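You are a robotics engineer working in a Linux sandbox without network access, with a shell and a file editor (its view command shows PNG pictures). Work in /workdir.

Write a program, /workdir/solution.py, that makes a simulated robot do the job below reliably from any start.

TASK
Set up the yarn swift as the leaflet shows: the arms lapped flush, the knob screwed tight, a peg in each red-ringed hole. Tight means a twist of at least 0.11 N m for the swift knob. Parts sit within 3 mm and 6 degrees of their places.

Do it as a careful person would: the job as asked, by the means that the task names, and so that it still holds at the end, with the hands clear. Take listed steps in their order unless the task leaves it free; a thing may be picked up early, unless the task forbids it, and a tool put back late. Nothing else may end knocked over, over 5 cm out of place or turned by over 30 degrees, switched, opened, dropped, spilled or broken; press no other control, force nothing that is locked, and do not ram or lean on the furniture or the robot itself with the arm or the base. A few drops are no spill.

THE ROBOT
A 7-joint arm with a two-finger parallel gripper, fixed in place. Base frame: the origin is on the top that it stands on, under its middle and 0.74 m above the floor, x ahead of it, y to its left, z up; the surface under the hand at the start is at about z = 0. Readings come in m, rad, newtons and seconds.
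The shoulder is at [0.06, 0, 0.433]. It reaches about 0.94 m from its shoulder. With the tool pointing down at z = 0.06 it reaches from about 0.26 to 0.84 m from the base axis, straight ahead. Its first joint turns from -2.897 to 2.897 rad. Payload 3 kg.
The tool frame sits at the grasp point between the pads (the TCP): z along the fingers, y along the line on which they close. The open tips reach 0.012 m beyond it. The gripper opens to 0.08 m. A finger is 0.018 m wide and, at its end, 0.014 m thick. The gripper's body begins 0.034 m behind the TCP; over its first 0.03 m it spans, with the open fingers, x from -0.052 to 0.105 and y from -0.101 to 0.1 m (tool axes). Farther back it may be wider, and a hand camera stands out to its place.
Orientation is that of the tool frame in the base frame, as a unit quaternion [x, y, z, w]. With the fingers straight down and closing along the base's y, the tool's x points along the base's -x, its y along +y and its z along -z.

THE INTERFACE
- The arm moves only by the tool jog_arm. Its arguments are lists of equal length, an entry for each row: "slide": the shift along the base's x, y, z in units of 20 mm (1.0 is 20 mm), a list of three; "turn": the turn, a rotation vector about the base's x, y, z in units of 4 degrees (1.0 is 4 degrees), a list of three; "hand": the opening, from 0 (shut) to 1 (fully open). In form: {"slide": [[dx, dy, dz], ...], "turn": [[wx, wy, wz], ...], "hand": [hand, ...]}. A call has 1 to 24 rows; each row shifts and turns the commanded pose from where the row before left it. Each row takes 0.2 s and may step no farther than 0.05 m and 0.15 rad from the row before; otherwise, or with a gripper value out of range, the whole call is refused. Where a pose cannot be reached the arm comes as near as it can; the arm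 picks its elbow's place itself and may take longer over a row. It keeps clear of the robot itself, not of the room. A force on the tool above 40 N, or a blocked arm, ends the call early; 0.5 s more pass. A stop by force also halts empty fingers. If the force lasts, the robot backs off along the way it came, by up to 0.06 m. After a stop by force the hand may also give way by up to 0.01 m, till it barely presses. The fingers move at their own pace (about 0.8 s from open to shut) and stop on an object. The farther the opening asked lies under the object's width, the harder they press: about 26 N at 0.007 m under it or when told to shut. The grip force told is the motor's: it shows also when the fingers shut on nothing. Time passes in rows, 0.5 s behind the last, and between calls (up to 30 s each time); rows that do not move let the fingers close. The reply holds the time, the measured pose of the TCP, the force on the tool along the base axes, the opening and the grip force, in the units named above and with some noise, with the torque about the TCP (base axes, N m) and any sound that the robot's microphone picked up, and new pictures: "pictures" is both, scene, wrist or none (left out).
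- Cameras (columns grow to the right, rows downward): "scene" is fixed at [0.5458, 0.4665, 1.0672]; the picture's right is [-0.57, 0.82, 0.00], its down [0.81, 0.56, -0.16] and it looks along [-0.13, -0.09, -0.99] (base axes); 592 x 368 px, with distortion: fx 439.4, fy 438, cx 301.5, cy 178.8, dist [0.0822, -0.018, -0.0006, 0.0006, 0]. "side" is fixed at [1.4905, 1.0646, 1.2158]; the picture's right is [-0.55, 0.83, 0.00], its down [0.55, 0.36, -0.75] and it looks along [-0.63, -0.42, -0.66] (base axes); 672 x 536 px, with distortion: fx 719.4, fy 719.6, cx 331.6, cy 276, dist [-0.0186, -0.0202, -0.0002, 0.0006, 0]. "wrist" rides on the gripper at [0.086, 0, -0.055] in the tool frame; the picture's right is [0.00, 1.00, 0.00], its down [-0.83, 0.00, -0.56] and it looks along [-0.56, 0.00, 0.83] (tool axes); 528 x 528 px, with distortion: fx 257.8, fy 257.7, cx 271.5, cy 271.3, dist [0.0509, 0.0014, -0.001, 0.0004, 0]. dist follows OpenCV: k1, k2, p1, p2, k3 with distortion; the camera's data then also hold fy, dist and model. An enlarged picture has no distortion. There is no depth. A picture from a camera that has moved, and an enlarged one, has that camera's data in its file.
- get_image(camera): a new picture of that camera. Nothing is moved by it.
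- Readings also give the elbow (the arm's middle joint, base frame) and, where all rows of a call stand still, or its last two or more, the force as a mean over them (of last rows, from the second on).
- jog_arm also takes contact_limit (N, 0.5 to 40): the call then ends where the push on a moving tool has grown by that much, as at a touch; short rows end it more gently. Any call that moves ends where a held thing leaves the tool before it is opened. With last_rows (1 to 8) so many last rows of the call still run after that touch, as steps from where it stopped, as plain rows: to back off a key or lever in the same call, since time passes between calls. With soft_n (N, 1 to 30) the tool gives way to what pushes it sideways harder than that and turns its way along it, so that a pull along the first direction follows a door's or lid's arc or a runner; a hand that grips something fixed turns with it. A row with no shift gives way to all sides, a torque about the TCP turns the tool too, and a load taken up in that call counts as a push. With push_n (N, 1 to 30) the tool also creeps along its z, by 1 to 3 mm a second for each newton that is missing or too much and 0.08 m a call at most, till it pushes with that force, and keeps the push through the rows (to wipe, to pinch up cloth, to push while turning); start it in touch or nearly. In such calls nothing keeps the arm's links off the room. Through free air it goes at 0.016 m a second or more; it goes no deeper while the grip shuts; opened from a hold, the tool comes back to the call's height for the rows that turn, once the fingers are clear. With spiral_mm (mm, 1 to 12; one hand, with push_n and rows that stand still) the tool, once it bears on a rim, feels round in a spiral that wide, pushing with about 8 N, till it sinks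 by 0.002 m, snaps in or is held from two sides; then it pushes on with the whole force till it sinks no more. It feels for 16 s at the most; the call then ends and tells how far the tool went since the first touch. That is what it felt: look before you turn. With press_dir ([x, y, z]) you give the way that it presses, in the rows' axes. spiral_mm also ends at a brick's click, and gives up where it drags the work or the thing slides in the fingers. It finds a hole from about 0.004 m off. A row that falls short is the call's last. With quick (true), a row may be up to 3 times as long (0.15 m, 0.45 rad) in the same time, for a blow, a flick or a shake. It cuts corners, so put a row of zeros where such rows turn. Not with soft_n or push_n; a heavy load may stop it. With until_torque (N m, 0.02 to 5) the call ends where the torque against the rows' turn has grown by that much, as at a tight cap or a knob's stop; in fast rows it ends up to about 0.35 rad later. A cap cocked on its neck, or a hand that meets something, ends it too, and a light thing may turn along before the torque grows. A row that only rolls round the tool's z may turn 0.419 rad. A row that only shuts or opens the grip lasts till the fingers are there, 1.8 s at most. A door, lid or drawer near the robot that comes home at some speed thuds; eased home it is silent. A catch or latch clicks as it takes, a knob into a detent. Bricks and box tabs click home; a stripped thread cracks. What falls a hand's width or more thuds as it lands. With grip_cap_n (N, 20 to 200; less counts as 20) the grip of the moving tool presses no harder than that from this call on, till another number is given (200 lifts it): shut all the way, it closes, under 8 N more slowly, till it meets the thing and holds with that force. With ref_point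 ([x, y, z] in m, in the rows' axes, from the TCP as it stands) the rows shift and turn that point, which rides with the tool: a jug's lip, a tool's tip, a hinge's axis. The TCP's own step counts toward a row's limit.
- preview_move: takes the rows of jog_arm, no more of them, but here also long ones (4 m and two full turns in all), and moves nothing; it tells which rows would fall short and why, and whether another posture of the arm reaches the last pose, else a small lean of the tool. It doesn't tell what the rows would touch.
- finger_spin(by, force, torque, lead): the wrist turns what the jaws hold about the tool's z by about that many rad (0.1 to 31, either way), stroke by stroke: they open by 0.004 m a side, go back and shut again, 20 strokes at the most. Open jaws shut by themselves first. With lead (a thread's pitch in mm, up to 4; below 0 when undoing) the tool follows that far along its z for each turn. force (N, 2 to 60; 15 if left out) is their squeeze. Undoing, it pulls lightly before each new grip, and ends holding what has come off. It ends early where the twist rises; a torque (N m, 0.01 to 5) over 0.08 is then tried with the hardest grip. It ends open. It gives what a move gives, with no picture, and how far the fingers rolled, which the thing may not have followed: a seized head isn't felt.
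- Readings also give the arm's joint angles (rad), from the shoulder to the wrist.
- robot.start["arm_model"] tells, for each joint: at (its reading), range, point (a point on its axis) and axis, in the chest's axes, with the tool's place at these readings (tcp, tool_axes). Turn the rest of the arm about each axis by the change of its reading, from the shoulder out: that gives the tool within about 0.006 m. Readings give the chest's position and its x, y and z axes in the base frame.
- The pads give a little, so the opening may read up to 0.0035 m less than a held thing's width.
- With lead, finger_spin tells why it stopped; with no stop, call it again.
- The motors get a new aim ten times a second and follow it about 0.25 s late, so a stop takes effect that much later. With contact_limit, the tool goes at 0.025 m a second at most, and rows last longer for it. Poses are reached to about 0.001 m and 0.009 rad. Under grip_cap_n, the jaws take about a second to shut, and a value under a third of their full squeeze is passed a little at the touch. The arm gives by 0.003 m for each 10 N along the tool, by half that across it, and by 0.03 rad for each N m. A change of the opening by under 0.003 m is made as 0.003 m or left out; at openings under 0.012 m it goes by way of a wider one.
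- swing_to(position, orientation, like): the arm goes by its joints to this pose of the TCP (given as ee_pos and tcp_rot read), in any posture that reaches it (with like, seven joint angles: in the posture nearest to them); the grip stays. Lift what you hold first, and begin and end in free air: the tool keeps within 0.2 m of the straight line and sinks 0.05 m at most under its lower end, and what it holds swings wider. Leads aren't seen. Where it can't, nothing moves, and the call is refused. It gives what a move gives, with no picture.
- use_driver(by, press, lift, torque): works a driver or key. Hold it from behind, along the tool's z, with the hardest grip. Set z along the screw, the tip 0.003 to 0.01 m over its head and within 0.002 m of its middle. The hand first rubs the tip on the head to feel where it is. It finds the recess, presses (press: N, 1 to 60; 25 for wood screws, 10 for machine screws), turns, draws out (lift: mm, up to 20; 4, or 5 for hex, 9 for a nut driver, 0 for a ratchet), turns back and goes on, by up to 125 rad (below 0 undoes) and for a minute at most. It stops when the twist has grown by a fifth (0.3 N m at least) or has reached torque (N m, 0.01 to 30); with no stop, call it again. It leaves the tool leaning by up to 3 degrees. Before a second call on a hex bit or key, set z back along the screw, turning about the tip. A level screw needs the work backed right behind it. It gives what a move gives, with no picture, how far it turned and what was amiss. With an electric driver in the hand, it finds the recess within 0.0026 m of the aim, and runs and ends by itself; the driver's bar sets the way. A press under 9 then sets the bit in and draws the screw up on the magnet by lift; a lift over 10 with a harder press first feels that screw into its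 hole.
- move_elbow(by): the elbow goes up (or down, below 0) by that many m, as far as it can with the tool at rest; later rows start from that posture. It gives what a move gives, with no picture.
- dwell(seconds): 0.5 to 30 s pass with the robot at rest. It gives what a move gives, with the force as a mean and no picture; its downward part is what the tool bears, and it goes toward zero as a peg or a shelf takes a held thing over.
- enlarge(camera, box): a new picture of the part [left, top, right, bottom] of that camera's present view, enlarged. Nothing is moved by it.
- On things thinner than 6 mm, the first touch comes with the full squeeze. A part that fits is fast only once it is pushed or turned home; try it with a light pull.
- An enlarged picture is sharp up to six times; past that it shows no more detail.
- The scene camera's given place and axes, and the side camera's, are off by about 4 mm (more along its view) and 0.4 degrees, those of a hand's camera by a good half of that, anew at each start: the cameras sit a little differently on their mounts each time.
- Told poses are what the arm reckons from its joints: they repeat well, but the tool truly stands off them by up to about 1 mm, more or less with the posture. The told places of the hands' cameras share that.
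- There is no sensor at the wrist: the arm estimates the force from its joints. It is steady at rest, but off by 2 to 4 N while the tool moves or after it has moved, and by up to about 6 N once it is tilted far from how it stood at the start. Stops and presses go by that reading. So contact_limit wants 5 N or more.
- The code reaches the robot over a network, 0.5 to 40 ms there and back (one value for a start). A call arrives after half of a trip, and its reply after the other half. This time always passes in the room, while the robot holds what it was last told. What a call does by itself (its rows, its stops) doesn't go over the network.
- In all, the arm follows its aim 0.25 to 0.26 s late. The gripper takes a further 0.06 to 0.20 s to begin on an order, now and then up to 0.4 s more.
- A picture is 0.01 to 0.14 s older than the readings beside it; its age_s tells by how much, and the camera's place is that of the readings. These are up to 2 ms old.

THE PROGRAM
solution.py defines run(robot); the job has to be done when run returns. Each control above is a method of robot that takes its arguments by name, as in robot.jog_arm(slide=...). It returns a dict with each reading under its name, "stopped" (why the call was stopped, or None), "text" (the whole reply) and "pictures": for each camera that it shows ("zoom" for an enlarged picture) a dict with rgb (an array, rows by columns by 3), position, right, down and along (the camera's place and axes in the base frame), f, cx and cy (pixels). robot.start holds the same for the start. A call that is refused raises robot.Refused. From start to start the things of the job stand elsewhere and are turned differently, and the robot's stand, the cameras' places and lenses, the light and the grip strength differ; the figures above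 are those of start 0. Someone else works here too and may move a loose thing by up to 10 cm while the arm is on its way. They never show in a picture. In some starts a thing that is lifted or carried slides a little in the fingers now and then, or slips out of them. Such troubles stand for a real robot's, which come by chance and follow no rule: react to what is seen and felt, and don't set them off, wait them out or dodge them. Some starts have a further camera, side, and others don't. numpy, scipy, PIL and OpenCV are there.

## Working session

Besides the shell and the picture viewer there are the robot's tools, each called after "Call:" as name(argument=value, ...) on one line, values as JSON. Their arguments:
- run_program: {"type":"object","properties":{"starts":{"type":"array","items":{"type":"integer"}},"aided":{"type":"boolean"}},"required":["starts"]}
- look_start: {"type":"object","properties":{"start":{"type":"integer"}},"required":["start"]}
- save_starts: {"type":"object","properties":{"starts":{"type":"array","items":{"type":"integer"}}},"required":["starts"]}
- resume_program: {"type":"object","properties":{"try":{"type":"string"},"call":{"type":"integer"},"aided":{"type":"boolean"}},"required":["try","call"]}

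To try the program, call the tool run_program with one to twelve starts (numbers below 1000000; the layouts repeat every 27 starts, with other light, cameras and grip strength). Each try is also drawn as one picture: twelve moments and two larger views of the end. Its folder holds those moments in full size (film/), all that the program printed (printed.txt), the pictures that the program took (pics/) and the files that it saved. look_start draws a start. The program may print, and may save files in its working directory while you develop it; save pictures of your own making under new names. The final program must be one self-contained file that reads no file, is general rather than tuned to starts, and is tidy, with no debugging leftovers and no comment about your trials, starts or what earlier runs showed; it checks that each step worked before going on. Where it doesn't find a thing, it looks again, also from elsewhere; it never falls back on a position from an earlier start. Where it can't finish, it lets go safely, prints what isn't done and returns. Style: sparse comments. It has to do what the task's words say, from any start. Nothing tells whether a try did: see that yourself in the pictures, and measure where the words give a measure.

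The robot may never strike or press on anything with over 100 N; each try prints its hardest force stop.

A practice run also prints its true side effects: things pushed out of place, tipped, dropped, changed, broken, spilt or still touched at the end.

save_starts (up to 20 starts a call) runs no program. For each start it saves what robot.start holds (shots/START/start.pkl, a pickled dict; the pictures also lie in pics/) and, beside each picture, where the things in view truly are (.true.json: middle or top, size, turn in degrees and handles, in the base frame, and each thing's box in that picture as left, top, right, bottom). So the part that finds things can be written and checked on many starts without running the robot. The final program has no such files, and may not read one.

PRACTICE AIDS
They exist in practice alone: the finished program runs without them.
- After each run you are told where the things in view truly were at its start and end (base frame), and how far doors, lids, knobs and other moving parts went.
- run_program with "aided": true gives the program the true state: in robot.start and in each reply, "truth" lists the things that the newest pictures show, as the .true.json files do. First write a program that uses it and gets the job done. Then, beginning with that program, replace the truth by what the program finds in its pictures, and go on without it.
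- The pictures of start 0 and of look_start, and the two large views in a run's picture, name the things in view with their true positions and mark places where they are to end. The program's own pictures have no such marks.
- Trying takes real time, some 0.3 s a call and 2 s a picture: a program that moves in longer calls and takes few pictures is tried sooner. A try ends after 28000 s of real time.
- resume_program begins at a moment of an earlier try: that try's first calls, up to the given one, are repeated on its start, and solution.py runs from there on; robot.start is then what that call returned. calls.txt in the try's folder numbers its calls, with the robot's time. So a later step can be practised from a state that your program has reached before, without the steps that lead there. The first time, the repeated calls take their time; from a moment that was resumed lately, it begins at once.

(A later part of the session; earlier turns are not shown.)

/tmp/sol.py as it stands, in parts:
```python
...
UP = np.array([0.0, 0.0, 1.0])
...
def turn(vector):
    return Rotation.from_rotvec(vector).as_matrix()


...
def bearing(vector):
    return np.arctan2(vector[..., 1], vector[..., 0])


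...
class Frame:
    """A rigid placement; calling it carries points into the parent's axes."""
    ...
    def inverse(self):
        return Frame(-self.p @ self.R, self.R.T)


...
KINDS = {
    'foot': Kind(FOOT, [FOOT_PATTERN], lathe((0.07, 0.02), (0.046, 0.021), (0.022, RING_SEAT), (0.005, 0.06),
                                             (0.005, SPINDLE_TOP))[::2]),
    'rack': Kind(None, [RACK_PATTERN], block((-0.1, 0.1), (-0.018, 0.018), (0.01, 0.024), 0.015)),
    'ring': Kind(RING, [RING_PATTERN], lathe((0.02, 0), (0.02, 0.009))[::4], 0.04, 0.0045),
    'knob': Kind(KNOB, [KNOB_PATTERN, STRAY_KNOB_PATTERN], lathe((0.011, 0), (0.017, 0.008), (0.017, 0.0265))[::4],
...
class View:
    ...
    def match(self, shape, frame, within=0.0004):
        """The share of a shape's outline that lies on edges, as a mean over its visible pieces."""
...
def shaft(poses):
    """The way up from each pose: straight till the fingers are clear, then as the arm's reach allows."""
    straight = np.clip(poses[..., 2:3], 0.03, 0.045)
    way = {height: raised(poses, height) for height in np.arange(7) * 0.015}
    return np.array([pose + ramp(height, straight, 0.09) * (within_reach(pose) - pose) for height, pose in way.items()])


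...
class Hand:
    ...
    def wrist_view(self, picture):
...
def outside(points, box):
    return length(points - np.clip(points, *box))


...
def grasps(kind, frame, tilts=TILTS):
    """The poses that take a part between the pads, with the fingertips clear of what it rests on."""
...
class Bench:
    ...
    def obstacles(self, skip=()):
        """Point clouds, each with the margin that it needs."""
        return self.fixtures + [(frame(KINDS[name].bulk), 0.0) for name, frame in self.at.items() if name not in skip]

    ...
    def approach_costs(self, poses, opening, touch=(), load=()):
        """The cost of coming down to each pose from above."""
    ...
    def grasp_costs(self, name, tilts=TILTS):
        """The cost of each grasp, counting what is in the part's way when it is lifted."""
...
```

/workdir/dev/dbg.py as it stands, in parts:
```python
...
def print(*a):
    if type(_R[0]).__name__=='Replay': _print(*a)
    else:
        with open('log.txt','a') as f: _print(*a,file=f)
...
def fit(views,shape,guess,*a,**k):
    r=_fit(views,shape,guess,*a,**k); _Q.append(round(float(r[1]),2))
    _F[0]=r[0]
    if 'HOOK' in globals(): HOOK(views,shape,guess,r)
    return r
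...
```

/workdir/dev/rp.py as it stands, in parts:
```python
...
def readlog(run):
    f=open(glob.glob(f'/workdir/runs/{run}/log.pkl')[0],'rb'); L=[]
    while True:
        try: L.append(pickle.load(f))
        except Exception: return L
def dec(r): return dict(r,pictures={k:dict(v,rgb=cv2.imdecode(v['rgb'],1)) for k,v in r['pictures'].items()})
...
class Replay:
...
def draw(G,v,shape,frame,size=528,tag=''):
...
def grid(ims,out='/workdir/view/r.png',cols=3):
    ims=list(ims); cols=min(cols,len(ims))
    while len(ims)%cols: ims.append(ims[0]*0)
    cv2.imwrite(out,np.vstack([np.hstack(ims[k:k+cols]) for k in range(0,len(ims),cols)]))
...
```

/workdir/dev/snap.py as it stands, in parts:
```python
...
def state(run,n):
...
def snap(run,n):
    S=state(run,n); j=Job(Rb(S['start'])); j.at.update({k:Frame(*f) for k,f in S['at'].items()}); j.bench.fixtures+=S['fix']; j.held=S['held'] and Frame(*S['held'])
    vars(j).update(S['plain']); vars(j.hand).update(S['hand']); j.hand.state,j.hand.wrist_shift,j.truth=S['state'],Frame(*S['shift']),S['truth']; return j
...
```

```bash
cd /workdir/dev; cat > q.py <<'E'
import rp,numpy as np
L=rp.readlog('028_start1')
for n in (140,141,142,143,165,166,260):
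    name,kw,r=L[n]; print(n,name,{k:(np.round(np.array(v),3).tolist()[:4] if k in('slide','turn') else v if k!='hand' else v[0]) for k,v in kw.items()}); print(r['text'][:900]); print()
E
python3 q.py; cat /workdir/runs/028_start1/printed.txt | tail -8
cat > q.py <<'E'
from snap import *
j=snap('028_start1',133); b=j.bench; name='upper arm'; kind=KINDS[name]; frame=j.at[name]
for n,f in j.at.items(): print(n,f.p,np.degrees(bearing(f.R[:,0])))
poses=grasps(kind,frame); c=b.approach_costs(poses,kind.opening,[name]); g=b.grasp_costs(name)
for k in np.argsort(c)[:8]:
    print(poses[k],round(c[k],1),round(g[k],1))
    for st in shaft(poses[k])[2:]:
        lift=(st-poses[k])[:3]
        f=Frame(lift)@frame
        names=['stand','base']+[f'fix{k}' for k in range(len(b.fixtures)-2)]+[n for n in b.at if n!=name]
        gs={n:(outside(f.inverse()(cl),kind.box)-m).min() for n,(cl,m) in zip(names,b.obstacles([name]))}
        n=min(gs,key=gs.get); print('    ',lift,n,round(gs[n],4))
E
python3 q.py
```

```text
140 jog_arm {'slide': [[-0.281, 0.238, -1.243], [-0.373, 0.349, -1.257], [0.0, 0.0, 0.0], [0.0, 0.0, 0.0]], 'turn': [[-0.014, -0.025, -0.064], [0.0, 0.0, 0.0], [0.0, 0.0, 0.0], [0.0, 0.0, 0.0]], 'hand': 0.0}
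t: 214.7
ee_pos: [0.2854, -0.2112, 0.1202]
tcp_rot: [0.866, -0.5, -0.001, 0.0]
wrist_force: [-0.5, -0.8, -0.1]
mean force: [-0.05, -0.63, -0.3]
torque: [0.0, -0.12, 0.07]
opening: 0.0
finger_force: 34.6
joint angles: [-0.761, 0.269, -0.035, 2.936, -0.162, -0.061, -2.728]
elbow: [0.1761, -0.115, 0.7161]
joints allow a turn about the tool's z of: [5.934, -1.745]
chest position: [-0.0001, -0.0, 0.4329]
chest axes: [[1.0, 0.0, 0.0], [0.0, 1.0, 0.0], [0.0, 0.0, 1.0]]

141 jog_arm {'slide': [[-0.072, 0.089, -0.14], [-0.091, 0.086, -0.144], [-0.091, 0.086, -0.144], [-0.091, 0.086, -0.144]], 'turn': [[-0.014, -0.025, 0.0], [0.0, 0.0, 0.0], [0.0, 0.0, 0.0], [0.0, 0.0, 0.0]], 'hand': 0.0, 'contact_limit': 12}
t: 220.0
ee_pos: [0.2651, -0.1917, 0.0452]
tcp_rot: [0.866, -0.5, -0.001, 0.0]
wrist_force: [1.5, -1.7, -0.6]
mean force: [1.45, -1.82, -0.56]
torque: [0.2, 0.04, 0.19]
opening: 0.0
finger_force: 34.9
joint angles: [-0.689, 0.628, -0.091, 2.875, -0.154, -0.363, -2.714]
elbow: [0.25, -0.166, 0.6398]
joints allow a turn about the tool's z of: [5.934, -1.745]
chest position: [-0.0001, -0.0, 0.4329]
chest axes: [[1.0, 0.0, 0.0], [0.0, 1.0, 0.0], [0.0, 0.0, 1.0]]

142 jog_arm {'slide': [[-0.002, 0.001, -0.194], [-0.002, 0.001, -0.194], [-0.002, 0.001, -0.194], [-0.002, 0.001, -0.194]], 'turn': [[0.004, -0.014, 0.0], [-0.003, -0.002, 0.0], [-0.003, -0.002, 0.0], [-0.003, -0.002, 0.0]], 'hand': 0.0, 'contact_limit': 5}
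t: 221.6
ee_pos: [0.2654, -0.192, 0.0304]
tcp_rot: [0.864, -0.503, 0.0, -0.002]
wrist_force: [1.2, -0.4, 0.0]
torque: [-0.15, 0.19, 0.16]
opening: 0.0
finger_force: 34.6
joint angles: [-0.693, 0.696, -0.089, 2.841, -0.161, -0.4, -2.702]
elbow: [0.2601, -0.1748, 0.6229]
joints allow a turn about the tool's z of: [5.76, -1.745]
chest position: [-0.0001, -0.0, 0.4329]
chest axes: [[1.0, 0.0, 0.0], [0.0, 1.0, 0.0], [0.0, 0.0, 1.0]]
stopped in row 6: the force on the tool changed by as much as was asked; the commanded pose now lies on the row's line, as far along as the tool got

143 jog_arm {'slide': [[0.0, 0.0, -0.06], [0.0, 0.0, 0.0], [0.217, -0.125, 0.0], [0.217, -0.125, 0.0]], 'turn': [[-0.024, 0.043, -0.0], [0.0, 0.0, 0.0], [0.0, 0.0, 0.0], [0.0, 0.0, 0.0]], 'hand': 0.0}
t: 222.9
ee_pos: [0.2665, -0.1926, 0.0304]
tcp_rot: [0.864, -0.503, 0.001, 0.001]
wrist_force: [-3.0, -0.9, 1.7]
torque: [0.04, -0.19, 0.18]
opening: 0.0
finger_force: 0.0
joint angles: [-0.679, 0.698, -0.094, 2.841, -0.152, -0.401, -2.698]
elbow: [0.262, -0.1732, 0.623]
joints allow a turn about the tool's z of: [5.934, -1.745]
chest position: [-0.0001, -0.0, 0.4329]
chest axes: [[1.0, 0.0, 0.0], [0.0, 1.0, 0.0], [0.0, 0.0, 1.0]]
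stops so far: 1, the hardest at 40 N
stopped in row 4: the force on the tool passed its limit at 40 N (the readings are from after the stop); the commanded pose is now the measured one

165 jog_arm {'slide': [[-0.001, 0.007, -0.199], [-0.001, 0.007, -0.199], [-0.001, 0.007, -0.199], [-0.001, 0.007, -0.199]], 'turn': [[-0.026, 0.063, 0.0], [0.007, 0.004, 0.0], [0.007, 0.004, 0.0], [0.007, 0.004, 0.0]], 'hand': 0.0, 'contact_limit': 5}
t: 278.0
ee_pos: [0.2651, -0.1922, 0.0303]
tcp_rot: [0.866, -0.5, -0.001, 0.0]
wrist_force: [0.5, -3.7, -0.1]
torque: [0.41, 0.14, 0.21]
opening: 0.0
finger_force: 0.1
joint angles: [-0.756, 0.693, 0.007, 2.845, 0.014, -0.393, -2.859]
elbow: [0.2539, -0.1811, 0.624]
joints allow a turn about the tool's z of: [5.934, -1.745]
chest position: [-0.0001, -0.0, 0.4329]
chest axes: [[1.0, 0.0, 0.0], [0.0, 1.0, 0.0], [0.0, 0.0, 1.0]]
stops so far: 1, the hardest at 40 N
stopped in row 6: the force on the tool changed by as much as was asked; the commanded pose now lies on the row's line, as far along as the tool got

166 jog_arm {'slide': [[0.0, 0.0, -0.06], [0.0, 0.0, 0.0], [0.217, -0.125, 0.0], [0.217, -0.125, 0.0]], 'turn': [[0.007, -0.012, 0.0], [0.0, 0.0, 0.0], [0.0, 0.0, 0.0], [0.0, 0.0, 0.0]], 'hand': 0.0}
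t: 280.1
ee_pos: [0.2852, -0.2041, 0.0301]
tcp_rot: [0.866, -0.5, -0.001, 0.0]
wrist_force: [-2.1, -2.1, -0.2]
torque: [0.13, -0.35, 0.13]
opening: 0.0
finger_force: 0.0
joint angles: [-0.738, 0.677, 0.005, 2.793, 0.017, -0.328, -2.843]
elbow: [0.2552, -0.176, 0.6269]
joints allow a turn about the tool's z of: [6.109, -1.92]
chest position: [-0.0001, -0.0, 0.4329]
chest axes: [[1.0, 0.0, 0.0], [0.0, 1.0, 0.0], [0.0, 0.0, 1.0]]
stops so far: 2, the hardest at 40 N
stopped in row 8: the force on the tool passed its limit at 40 N (the readings are from after the stop); the commanded pose is now the measured one

260 jog_arm {'slide': [[0.003, -0.005, -0.195], [0.003, -0.005, -0.195], [0.003, -0.005, -0.195], [0.003, -0.005, -0.195]], 'turn': [[-0.01, 0.006, -0.009], [-0.005, -0.003, -0.009], [-0.005, -0.003, -0.009], [-0.005, -0.003, -0.009]], 'hand': 0.0, 'contact_limit': 5}
t: 517.9
ee_pos: [0.2839, -0.1932, 0.0305]
tcp_rot: [0.867, -0.498, 0.001, 0.004]
wrist_force: [1.1, -0.6, -2.6]
torque: [0.04, 0.04, 0.04]
opening: 0.0
finger_force: 0.0
joint angles: [-0.73, 0.684, 0.038, 2.813, 0.087, -0.36, -2.88]
elbow: [0.2588, -0.1731, 0.626]
joints allow a turn about the tool's z of: [5.934, -1.92]
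chest position: [-0.0001, -0.0, 0.4329]
chest axes: [[1.0, 0.0, 0.0], [0.0, 1.0, 0.0], [0.0, 0.0, 1.0]]
stops so far: 6, the hardest at 40 N
stopped in row 6: the force on the tool passed its limit at 40 N (the readings are from after the stop); the commanded pose is now the measured one

Trouble('a step failed again and again')
foot [0.5622 0.0695 0.    ] 3.155706063365949
rack [0.6781 0.2551 0.    ] 45.12255298277216
peg 1 [0.6305 0.2073 0.009 ] 45.12255298277216
peg 2 [0.6622 0.2391 0.009 ] 45.12255298277216
peg 3 [0.694 0.271 0.009] 45.12255298277216
peg 4 [0.7257 0.3029 0.009 ] 45.12255298277216
upper arm [ 0.2648 -0.1915  0.    ] 147.36147314491583
knob [0.7163 0.1683 0.    ] 0.0
ring [0.5622 0.0695 0.04  ] 0.0
lower arm [0.5622 0.0695 0.049 ] 82.5
[ 0.2926 -0.2093  0.0143 -0.5696  0.    ] 0.7 3002.3
     [0.   0.   0.03] stand 0.017
     [0.    0.    0.045] stand 0.002
     [0.   0.   0.06] stand -0.005
     [0.    0.    0.075] stand -0.0
     [0.   0.   0.09] stand -0.005
[ 0.2944 -0.2105  0.0157 -0.5696  0.3   ] 4.0 3005.7
     [0.   0.   0.03] stand 0.017
     [0.    0.    0.045] stand 0.002
     [0.   0.   0.06] stand -0.005
     [0.    0.    0.075] stand -0.0
     [0.   0.   0.09] stand -0.005
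[ 0.2922 -0.209   0.0144 -0.5696 -0.1   ] 4.0 3005.7
     [0.   0.   0.03] stand 0.017
     [0.    0.    0.045] stand 0.002
     [0.   0.   0.06] stand -0.005
     [0.    0.    0.075] stand -0.0
     [ 0.0018 -0.0016  0.09  ] stand -0.005
[ 0.2381 -0.1744  0.0151  2.5719 -0.2   ] 4.2 3005.9
     [0.   0.   0.03] stand 0.017
     [0.    0.    0.045] stand 0.002
     [0.   0.   0.06] stand -0.005
     [ 0.0047 -0.0046  0.075 ] stand -0.0
     [ 0.0119 -0.0117  0.09  ] stand -0.005
[ 0.2952 -0.211   0.0162 -0.5696  0.4   ] 5.4 3007.1
     [0.   0.   0.03] stand 0.017
     [0.    0.    0.045] stand 0.002
     [0.   0.   0.06] stand -0.005
     [0.    0.    0.075] stand -0.0
     [0.   0.   0.09] stand -0.005
[ 0.296  -0.2115  0.0164 -0.5696  0.5   ] 7.2 3008.9
     [0.   0.   0.03] stand 0.017
     [0.    0.    0.045] stand 0.002
     [0.   0.   0.06] stand -0.005
     [0.    0.    0.075] stand -0.0
     [0.   0.   0.09] stand -0.005
[ 0.237  -0.1737  0.0143  2.5719  0.    ] 7.6 3009.3
     [0.   0.   0.03] stand 0.017
     [ 0.0035 -0.0034  0.045 ] stand 0.002
     [ 0.0115 -0.0113  0.06  ] stand -0.005
     [ 0.0232 -0.0227  0.075 ] stand -0.0
     [ 0.0375 -0.0368  0.09  ] stand -0.005
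[ 0.297  -0.2121  0.0166 -0.5696  0.6   ] 10.0 3011.7
     [0.   0.   0.03] stand 0.017
     [0.    0.    0.045] stand 0.002
     [0.   0.   0.06] stand -0.005
     [0.    0.    0.075] stand -0.0
     [0.   0.   0.09] stand -0.005
```

View /workdir/runs/028_start1/film.png

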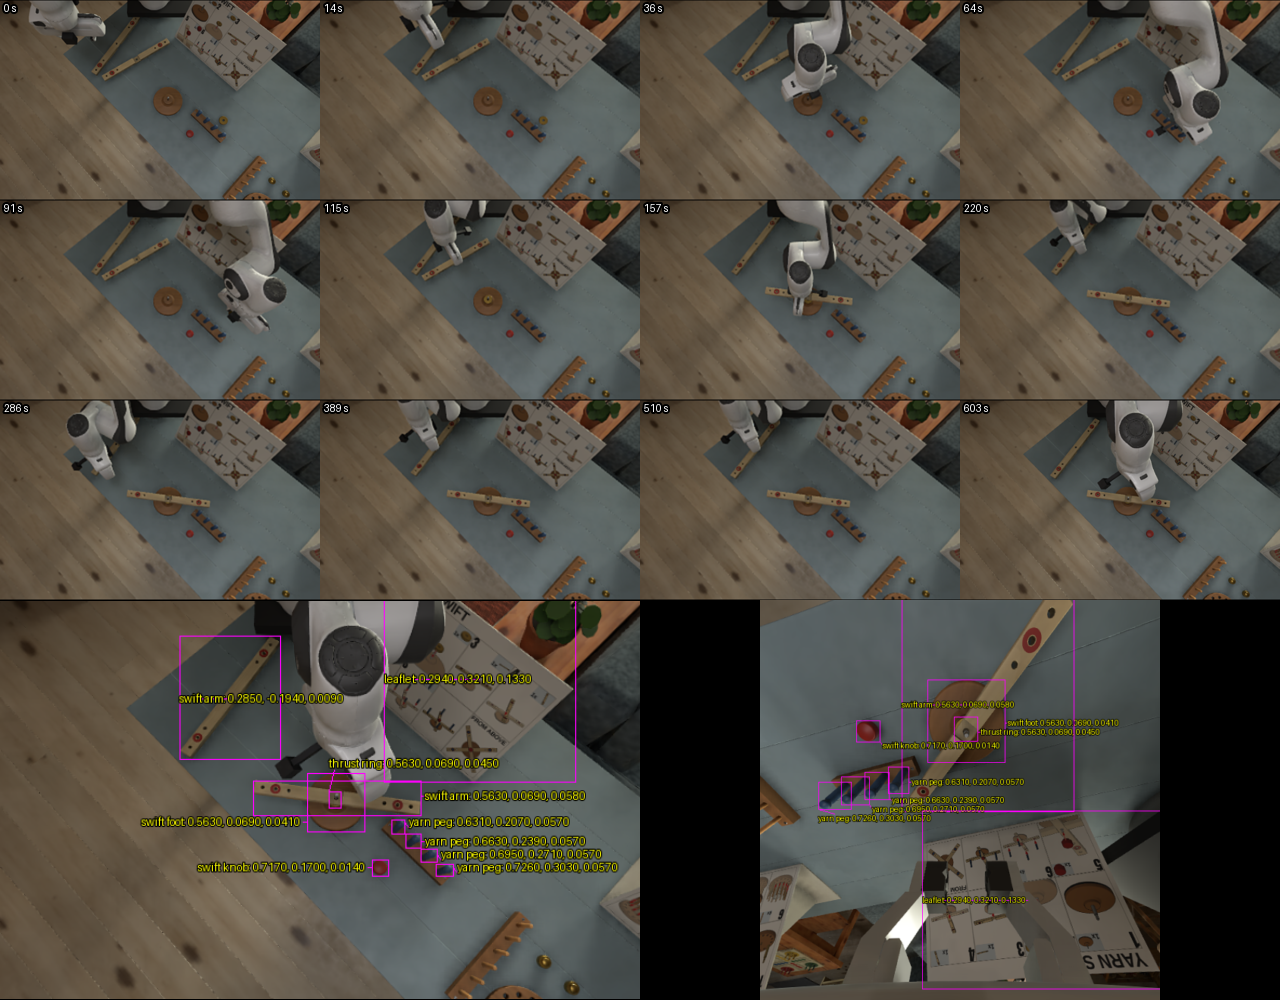

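```bash
cd /workdir/runs; grep -l "> drag" 0[12]*/log.txt; cut -c1-200 028_start17/log.txt | head -50; grep -n "knob" 028_start38/log.txt | head; cut -c1-250 028_start38/log.txt | tail -42
```

```text
015_start2/log.txt
017_start2/log.txt
017_start4/log.txt
018_start15/log.txt
018_start16/log.txt
021_start2/log.txt
022_start13/log.txt
022_start18/log.txt
022_start19/log.txt
022_start4/log.txt
023_start25/log.txt
023_start5/log.txt
028_start1/log.txt
028_start15/log.txt
028_start16/log.txt
028_start30/log.txt
  > survey[] #0 t0
   > find['ring'] #7 t6.6
    identify['ring'] #45 -> False none q0.98
    identify['ring'] #66 -> False none q0.51
    identify['ring'] #109 -> False none q0.56
    identify['ring'] #132 -> False none q0.51
ile "solution.py", line 1112, in take_bearings
    self.survey()
    ~~~~~~~~~~~^^
  File "solution.py", line 1718, in new
    try: r=old(self,*a,**k)
           ~~~^^^^^^^^^^^^^
  File "solution.py", line 1718, in new
    try: r=old(self,*a,**k)
           ~~~^^^^^^^^^^^^^
  File "solution.py", line 989, in survey
    self.find(name)
    ~~~~~~~~~^^^^^^
  File "solution.py", line 1718, in new
    try: r=old(self,*a,**k)
           ~~~^^^^^^^^^^^^^
  File "solution.py", line 1049, in find
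    raise Trouble(f'the {name} is nowhere to be seen')
<run_path>.Trouble: the ring is nowhere to be seen

Not done: the ring is nowhere to be seen. Not fitted: ring, lower arm, upper arm, knob, peg 1, peg 2, peg 3, peg 4.
> stand_down[] #156 t188.5
calls 163 t 197.6 cpu 10
12:    knob [824. 120.   0.] y0.0 t[0. 0.]
57:> pick['knob'] #167 t228.8
58: plan knob 0.9 [0.8197 0.1161 0.0203 0.     0.    ] cpu 2.9
59: locate['knob'] #175 -> True [816.3 114.8   0. ] y-1.6 t[0. 0.] truth [0.816, 0.115, 0.014] y17.0 t0 q[1.0] pose [ 0.8195  0.1152  0.1102 -0.     -0.002 ] q3 -0.031
60: locate['knob'] #178 -> True [816.5 114.7   0. ] y-2.4 t[0. 0.] truth [0.816, 0.115, 0.014] y17.0 t0 q[0.76] pose [ 0.8159  0.1151  0.0513  0.     -0.002 ] q3 -0.03
81:    raise Trouble('the knob does not come down tight')
82:<run_path>.Trouble: the knob does not come down tight
84:Not done: the knob does not come down tight. Not fitted: knob, peg 1, peg 2, peg 3, peg 4.
 > pick['upper arm'] #127 t181.2
  plan upper arm 8.3 [ 0.2775 -0.2981  0.0143 -0.8199  0.    ] cpu 0.9
  locate['upper arm'] #134 -> True [ 255.7 -273.7    0. ] y133.0 t[-0. -0.] truth [0.255, -0.273, 0.009] y133.0 t180 q[0.99, 0.99, 0.99] pose [ 0.2782 -0.2977  0.1042 -0.8208  0.0008] q3 0.002
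  locate['upper arm'] #138 -> True [ 255.4 -274.     0. ] y133.0 t[-0. -0.] truth [0.255, -0.273, 0.009] y133.0 t180 q[0.98, 0.99, 0.99] pose [ 0.278  -0.2979  0.0441 -0.8208  0.0008] q3 0.009
 > insert[] #143 t203.5
  measure_held[] #152 -> True [30.4  0.1 20.6] up [10.9  0. ] q[0.98] pose [ 0.3886 -0.1506  0.1307  0.784   0.0018] q3 0.03
  measure_held[] #156 -> True [30.4  0.1 20.6] up [10.9  0. ] q[0.98] pose [ 0.3882 -0.1516  0.11    0.7833  0.1923] q3 -0.309
  measure_foot[] #157 -> True [ 364.5 -175.4    0. ] y-1.0 t[0. 0.] truth [0.364, -0.175, 0.041] y112.0 t0 q[0.95]
  measure_cross['lower arm'] #158 -> True [ 364.7 -174.7   48.8] y134.6 t[-0.5 -0.4] truth [0.364, -0.175, 0.105] y-135.0 t180 q[1.0]
   #161 t223.2 jog_arm [0.3889, -0.1514, 0.0631] F [-1.7, -0.3, -0.1] op 0.0298 stopped in row 12: the force on the tool changed by as much as was asked; the commanded po []  
  > release[] #161 t223.2
 leave[] #167 -> True q[1.0] fit [ 364.1 -175.5   49.3] y-135.8 t[ 0.1 -0. ]
> pick['knob'] #167 t228.8
 plan knob 0.9 [0.8197 0.1161 0.0203 0.     0.    ] cpu 2.9
 locate['knob'] #175 -> True [816.3 114.8   0. ] y-1.6 t[0. 0.] truth [0.816, 0.115, 0.014] y17.0 t0 q[1.0] pose [ 0.8195  0.1152  0.1102 -0.     -0.002 ] q3 -0.031
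 locate['knob'] #178 -> True [816.5 114.7   0. ] y-2.4 t[0. 0.] truth [0.816, 0.115, 0.014] y17.0 t0 q[0.76] pose [ 0.8159  0.1151  0.0513  0.     -0.002 ] q3 -0.03
> insert[] #183 t255.8
 measure_held[] #192 -> True [-8.2  0.2 27.6] up [-0.8 -0. ] q[0.6, 0.6, 0.6, 0.58, 0.59, 0.52, 0.6, 0.61, 0.3, 0.48, 0.3, 0.56, 0.63, 0.58, 0.25, 0.59, 0.64, 0.41, 0.22, 0.49, 0.16] pose [ 0.3631 -0.1744  0.1161 -0.088   0.0001] q3 0.003
 measure_foot[] #193 -> True [ 364.2 -175.2    0. ] y-1.0 t[0. 0.] truth [0.364, -0.175, 0.041] y112.0 t0 q[1.0]
   #195 t270.0 jog_arm [0.3559, -0.1751, 0.1022] F [-1.1, 0.0, -0.1] op 0.0325 stopped in row 5: the force on the tool changed by as much as was asked; the commanded pos []  
> tighten[] #195 t270.0
   #199 t277.8 finger_spin [0.3637, -0.175, 0.0953] F [-1.1, 0.1, 0.7] op 0.0 the jaws are shut, and hold nothing [] 0.0 
   #200 t279.8 finger_spin [0.3637, -0.175, 0.0953] F [-1.1, 0.0, 0.7] op 0.0 the jaws are shut, and hold nothing [] 0.0 
   #201 t281.9 finger_spin [0.3637, -0.175, 0.0953] F [-1.1, 0.0, 0.7] op 0.0 the jaws are shut, and hold nothing [] 0.0 
   #202 t283.9 finger_spin [0.3637, -0.175, 0.0953] F [-1.1, 0.0, 0.7] op 0.0 the jaws are shut, and hold nothing [] 0.0 
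Traceback (most recent call last):
  File "solution.py", line 1755, in _wk
    try: _work(s)
         ~~~~~^^^
  File "solution.py", line 1654, in work
    self.tighten()
    ~~~~~~~~~~~~^^
  File "solution.py", line 1718, in new
    try: r=old(self,*a,**k)
           ~~~^^^^^^^^^^^^^
  File "solution.py", line 1622, in tighten
    raise Trouble('the knob does not come down tight')
<run_path>.Trouble: the knob does not come down tight

Not done: the knob does not come down tight. Not fitted: knob, peg 1, peg 2, peg 3, peg 4.
> stand_down[] #204 t283.9
calls 208 t 291.4 cpu 43
```

View /workdir/runs/028_start17/film.png

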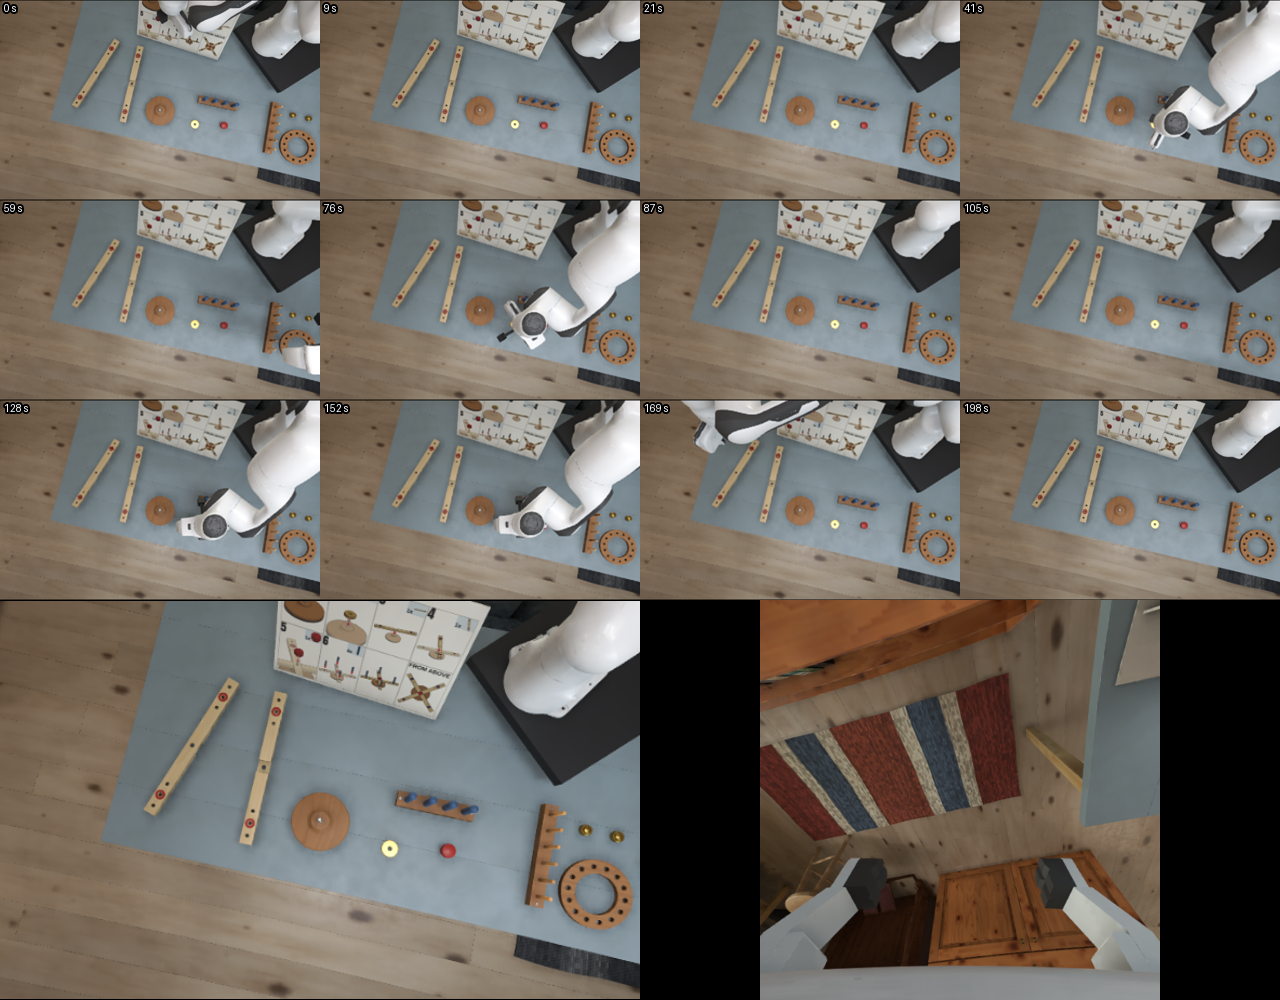

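```bash
cd /workdir/dev; cat > q.py <<'E'
import rp,numpy as np,cv2
L=rp.readlog('028_start17')
ims=[]
for n,(name,kw,r) in enumerate(L):
    for k,v in rp.dec(r)['pictures'].items():
        if n and (k=='zoom' or n<40):
            im=v['rgb'][:,:,::-1]
            if k=='scene':
                if n>8: continue
                print(im[228,360:368,::-1]); im=im[190:270,330:410]
            im=cv2.resize(im,(320,320),interpolation=cv2.INTER_CUBIC).copy(); cv2.putText(im,f'{n} {k} {np.round(v["position"],2)}',(4,16),0,.45,(0,255,255),1); ims.append(im)
rp.grid(ims[:15],cols=5)
E
python3 q.py
```

```text
[[100  99  84]
 [ 93  88  62]
 [169 164 119]
 [255 255 204]
 [255 255 196]
 [255 255 193]
 [255 255 197]
 [255 255 206]]
[[ 99  99  83]
 [ 95  91  63]
 [173 167 121]
 [255 255 203]
 [255 255 193]
 [255 255 193]
 [255 255 196]
 [255 254 205]]
[[ 99  99  83]
 [ 93  89  62]
 [172 166 119]
 [255 255 204]
 [255 255 194]
 [254 254 193]
 [255 255 196]
 [255 253 204]]
```

View /workdir/view/r.png

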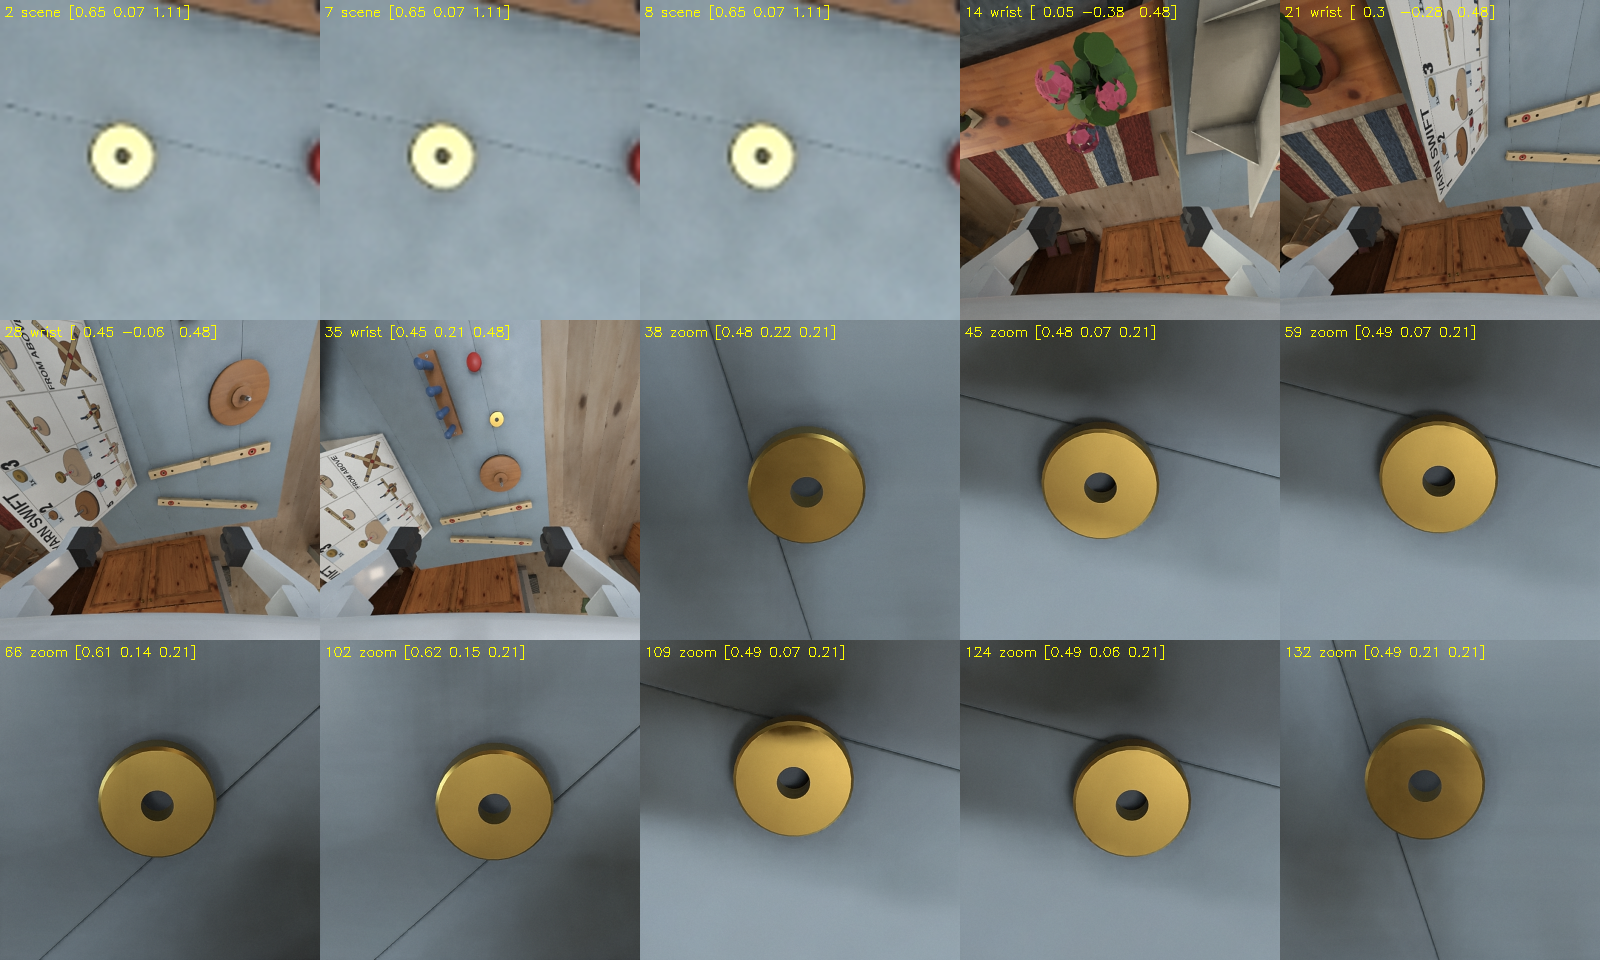

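```bash
cd /workdir/dev; cat > q.py <<'E'
import rp,numpy as np,cv2
L=rp.readlog('028_start38')
ims=[]
for n,(name,kw,r) in enumerate(L):
    if 176<=n<=208:
        t=[t for t in r.get('truth') or [] if 'knob' in t['name']]
        print(n,name,r.get('ee_pos'),r.get('opening'),r.get('finger_force'),[(x['centre'],x['tilt'],x['yaw']) for x in t][:1])
        for k,v in rp.dec(r)['pictures'].items():
            im=v['rgb'][:,:,::-1]
            im=cv2.resize(im,(400,400),interpolation=cv2.INTER_CUBIC).copy(); cv2.putText(im,f'{n} {k} {np.round(v["position"],2)}',(4,16),0,.45,(0,255,255),1); ims.append(im)
rp.grid(ims[:8],cols=4)
E
python3 q.py
```

```text
176 jog_arm [0.8159, 0.1151, 0.0513] 0.0527 0.0 [([0.816, 0.115, 0.014], 0, 17.0)]
177 dwell [0.8159, 0.1151, 0.0513] 0.0527 0.1 [([0.816, 0.115, 0.014], 0, 17.0)]
178 enlarge None None None [([0.816, 0.115, 0.014], 0, 17.0)]
179 jog_arm [0.817, 0.1145, 0.05] 0.0527 0.1 [([0.816, 0.115, 0.014], 0, 17.0)]
180 jog_arm [0.8158, 0.1141, 0.0202] 0.0527 0.1 [([0.816, 0.115, 0.014], 0, 17.0)]
181 jog_arm [0.816, 0.1142, 0.0202] 0.0325 37.8 [([0.816, 0.115, 0.014], 0, 16.0)]
182 jog_arm [0.816, 0.1142, 0.0202] 0.0325 37.8 [([0.816, 0.115, 0.014], 0, 16.0)]
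183 jog_arm [0.8164, 0.1145, 0.1104] 0.0325 37.9 [([0.816, 0.115, 0.104], 0, 16.0)]
184 jog_arm [0.8165, 0.1146, 0.1399] 0.0325 38.1 [([0.816, 0.115, 0.133], 1, 16.0)]
185 swing_to [0.7328, 0.061, 0.14] 0.0325 37.8 [([0.732, 0.062, 0.133], 0, 19.0)]
186 swing_to [0.6319, -0.0038, 0.1402] 0.0325 38.3 [([0.631, -0.003, 0.134], 0, 21.0)]
187 swing_to [0.5478, -0.0579, 0.14] 0.0325 37.9 [([0.547, -0.057, 0.133], 0, 21.0)]
188 swing_to [0.4475, -0.122, 0.1402] 0.0325 38.3 [([0.447, -0.121, 0.134], 1, 17.0)]
189 swing_to [0.3641, -0.1757, 0.1402] 0.0325 38.0 [([0.364, -0.175, 0.133], 1, 11.0)]
190 jog_arm [0.363, -0.1744, 0.1161] 0.0325 38.2 [([0.363, -0.174, 0.109], 1, 11.0)]
191 dwell [0.3631, -0.1744, 0.1161] 0.0325 38.4 [([0.363, -0.174, 0.109], 1, 11.0)]
192 enlarge None None None [([0.363, -0.174, 0.109], 1, 11.0)]
193 get_image None None None [([0.363, -0.174, 0.109], 1, 11.0)]
194 jog_arm [0.3556, -0.1749, 0.1132] 0.0325 37.9 [([0.356, -0.174, 0.107], 1, 11.0)]
195 jog_arm [0.3559, -0.1751, 0.1022] 0.0325 37.5 [([0.356, -0.175, 0.096], 1, 11.0)]
196 jog_arm [0.3559, -0.1751, 0.1021] 0.0536 0.1 [([0.179, -0.131, 0.014], 180, 163.0)]
197 jog_arm [0.356, -0.1749, 0.102] 0.0536 0.1 [([0.179, -0.131, 0.014], 180, 163.0)]
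198 jog_arm [0.3638, -0.175, 0.0955] 0.0536 0.0 [([0.179, -0.131, 0.014], 180, 163.0)]
199 finger_spin [0.3637, -0.175, 0.0953] 0.0 29.3 [([0.179, -0.131, 0.014], 180, 163.0)]
200 finger_spin [0.3637, -0.175, 0.0953] 0.0 29.1 [([0.179, -0.131, 0.014], 180, 163.0)]
201 finger_spin [0.3637, -0.175, 0.0953] 0.0 29.5 [([0.179, -0.131, 0.014], 180, 163.0)]
202 finger_spin [0.3637, -0.175, 0.0953] 0.0 29.3 [([0.179, -0.131, 0.014], 180, 163.0)]
203 get_image None None None [([0.179, -0.131, 0.014], 180, 163.0)]
204 get_image None None None [([0.179, -0.131, 0.014], 180, 163.0)]
205 jog_arm [0.3637, -0.175, 0.0952] 0.0533 0.0 [([0.179, -0.131, 0.014], 180, 163.0)]
206 jog_arm [0.364, -0.1758, 0.0956] 0.0533 0.0 [([0.179, -0.131, 0.014], 180, 163.0)]
207 jog_arm [0.3634, -0.175, 0.185] 0.0533 0.2 [([0.179, -0.131, 0.014], 180, 163.0)]
208 jog_arm [0.3637, -0.175, 0.3509] 0.0533 0.0 [([0.179, -0.131, 0.014], 180, 163.0)]
```

View /workdir/view/r.png

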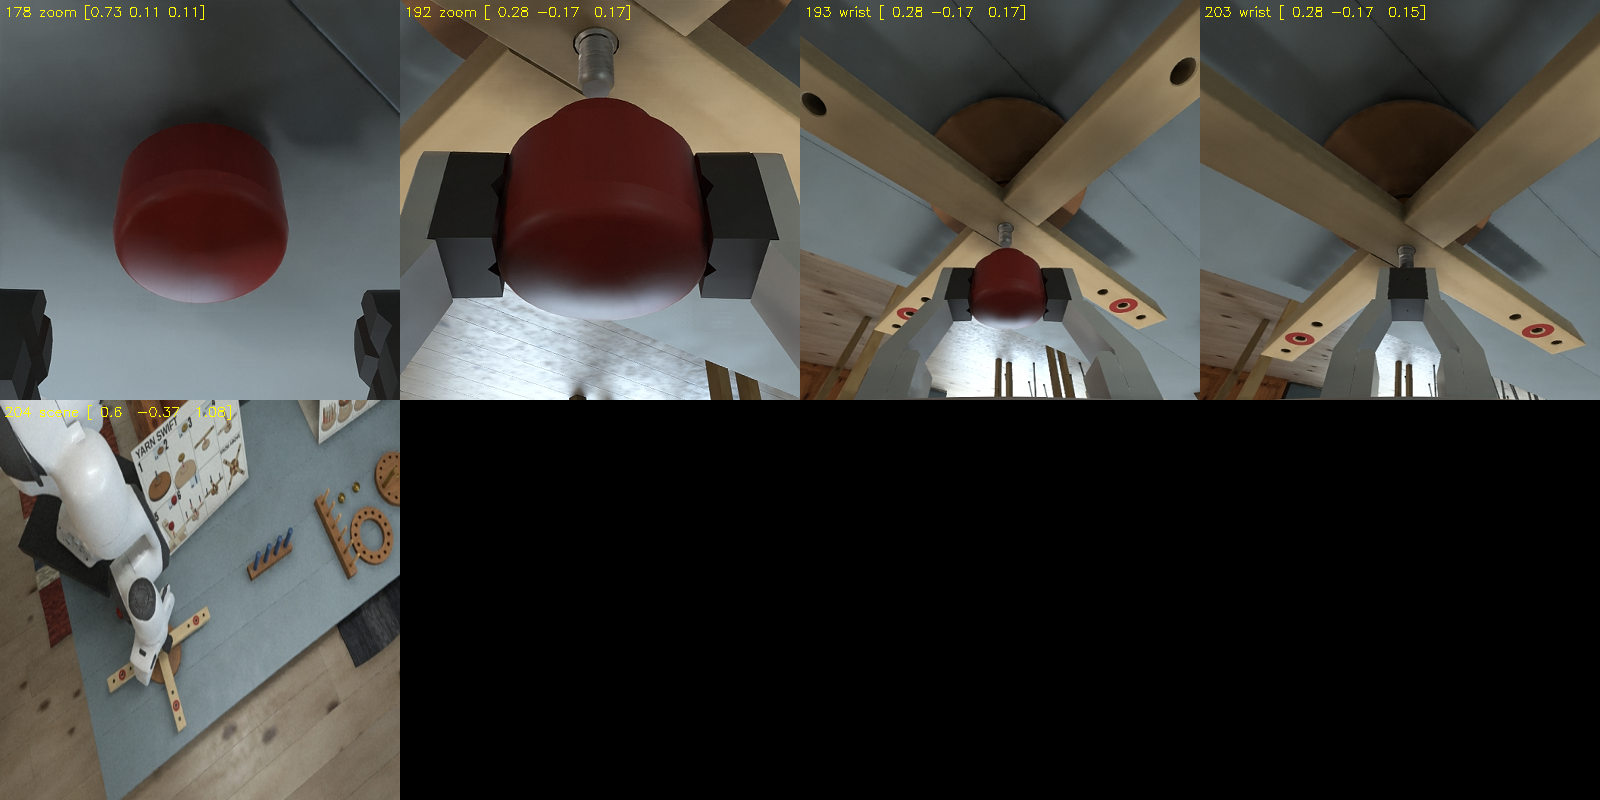

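```bash
cd /workdir/dev; cat > q.py <<'E'
from snap import *
import rp
j=snap('028_start38',191); L=rp.readlog('028_start38')
v=j.hand.wrist_view(rp.dec(L[192][2])['pictures']['zoom']); tool=j.hand.tool; kind=KINDS['knob']
print(j.held.p)
ims=[]
for sink,pitch in ((0,0),(0.005,0),(0.01,0),(0.01,.1),(0.01,-.1),(0.01,.2)):
    guess = Frame(-UP * sink) @ tool @ Frame(R=turn([0, pitch, 0])) @ j.held
    f=fit([v], kind.shape, guess, [0.003, 0.0007, 0.003, 0.004, 0.06, 0.006], 0.005, tool.R)[0]
    h=tool.inverse()@f
    ims.append(rp.draw(G,v,kind.shape,f,500,f'{h.p*1000} {np.degrees(h.R[0,2]):.1f} q{v.match(kind.shape,f):.2f}'))
rp.grid(ims)
E
python3 q.py; grep -h "measure_held" /workdir/runs/02[238]_*/log.txt | wc -l
```

```text
[-0.0007  0.      0.0202]
311
```

View /workdir/view/r.png

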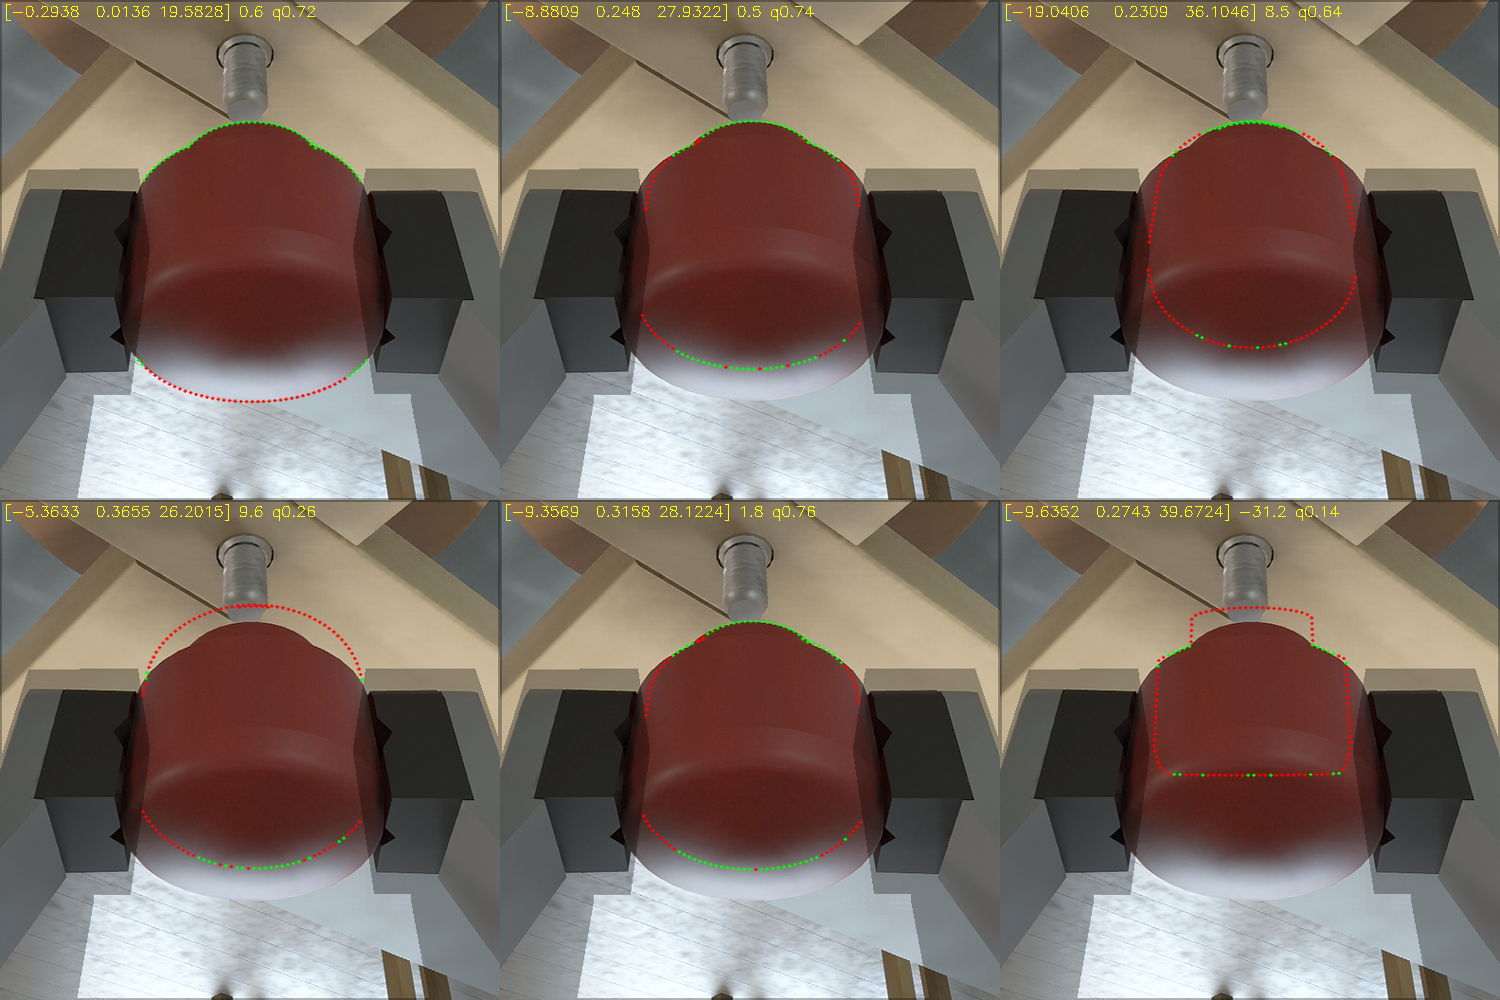

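```bash
cd /workdir/dev; cat > h_held.py <<'E'
"""harvest measure_held cases: /tmp/held/RUN.pkl"""
import rp,sys,os,glob,pickle,io,contextlib,numpy as np
from multiprocessing import Pool
os.makedirs('/tmp/held',exist_ok=True)
def one(run):
    out=f'/tmp/held/{run}.pkl'
    if os.path.exists(out): return
    src=open(f'/workdir/runs/{run}/solution.py').read(); O={}; exec(compile(src,'x','exec'),O)
    R=rp.Replay(run,O); cases=[]; old=O['Job'].measure_held; fr=lambda f:(f.p,f.R)
    def new(s):
        n0,b=R.n,fr(s.held); r=old(s)
        cases.append(dict(run=run,n0=n0,n1=R.n,name=s.holding,before=b,after=fr(s.held),ok=r,shift=fr(s.hand.wrist_shift),tone=s.hand.tone,state={k:v for k,v in s.hand.state.items() if k!='pictures'},replies=[R.L[k] for k in range(n0+1,R.n+1)],start=R.L[0][2]))
        return r
    O['Job'].measure_held=new; O['print']=lambda *a:0
    with contextlib.redirect_stdout(io.StringIO()):
        try: O['run'](R)
        except rp.End: pass
    pickle.dump(cases,open(out,'wb')); return len(cases)
if __name__=='__main__':
    runs=[d.split('/')[-1] for a in sys.argv[1:] for d in sorted(glob.glob(f'/workdir/runs/{a}*'))]
    print(Pool(os.cpu_count()).map(one,runs,1))
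E
nproc; time timeout 570 python3 h_held.py 028 023 022
```

```text
2
real	9m30.007s
user	0m0.224s
sys	0m0.035s
```

```bash
cd /workdir/dev; ls /tmp/held | wc -l; ls /tmp/held; pgrep -af h_held
```

```text
13
023_start1.pkl
028_start0.pkl
028_start1.pkl
028_start11.pkl
028_start12.pkl
028_start15.pkl
028_start16.pkl
028_start17.pkl
028_start21.pkl
028_start30.pkl
028_start34.pkl
028_start38.pkl
028_start48.pkl
```

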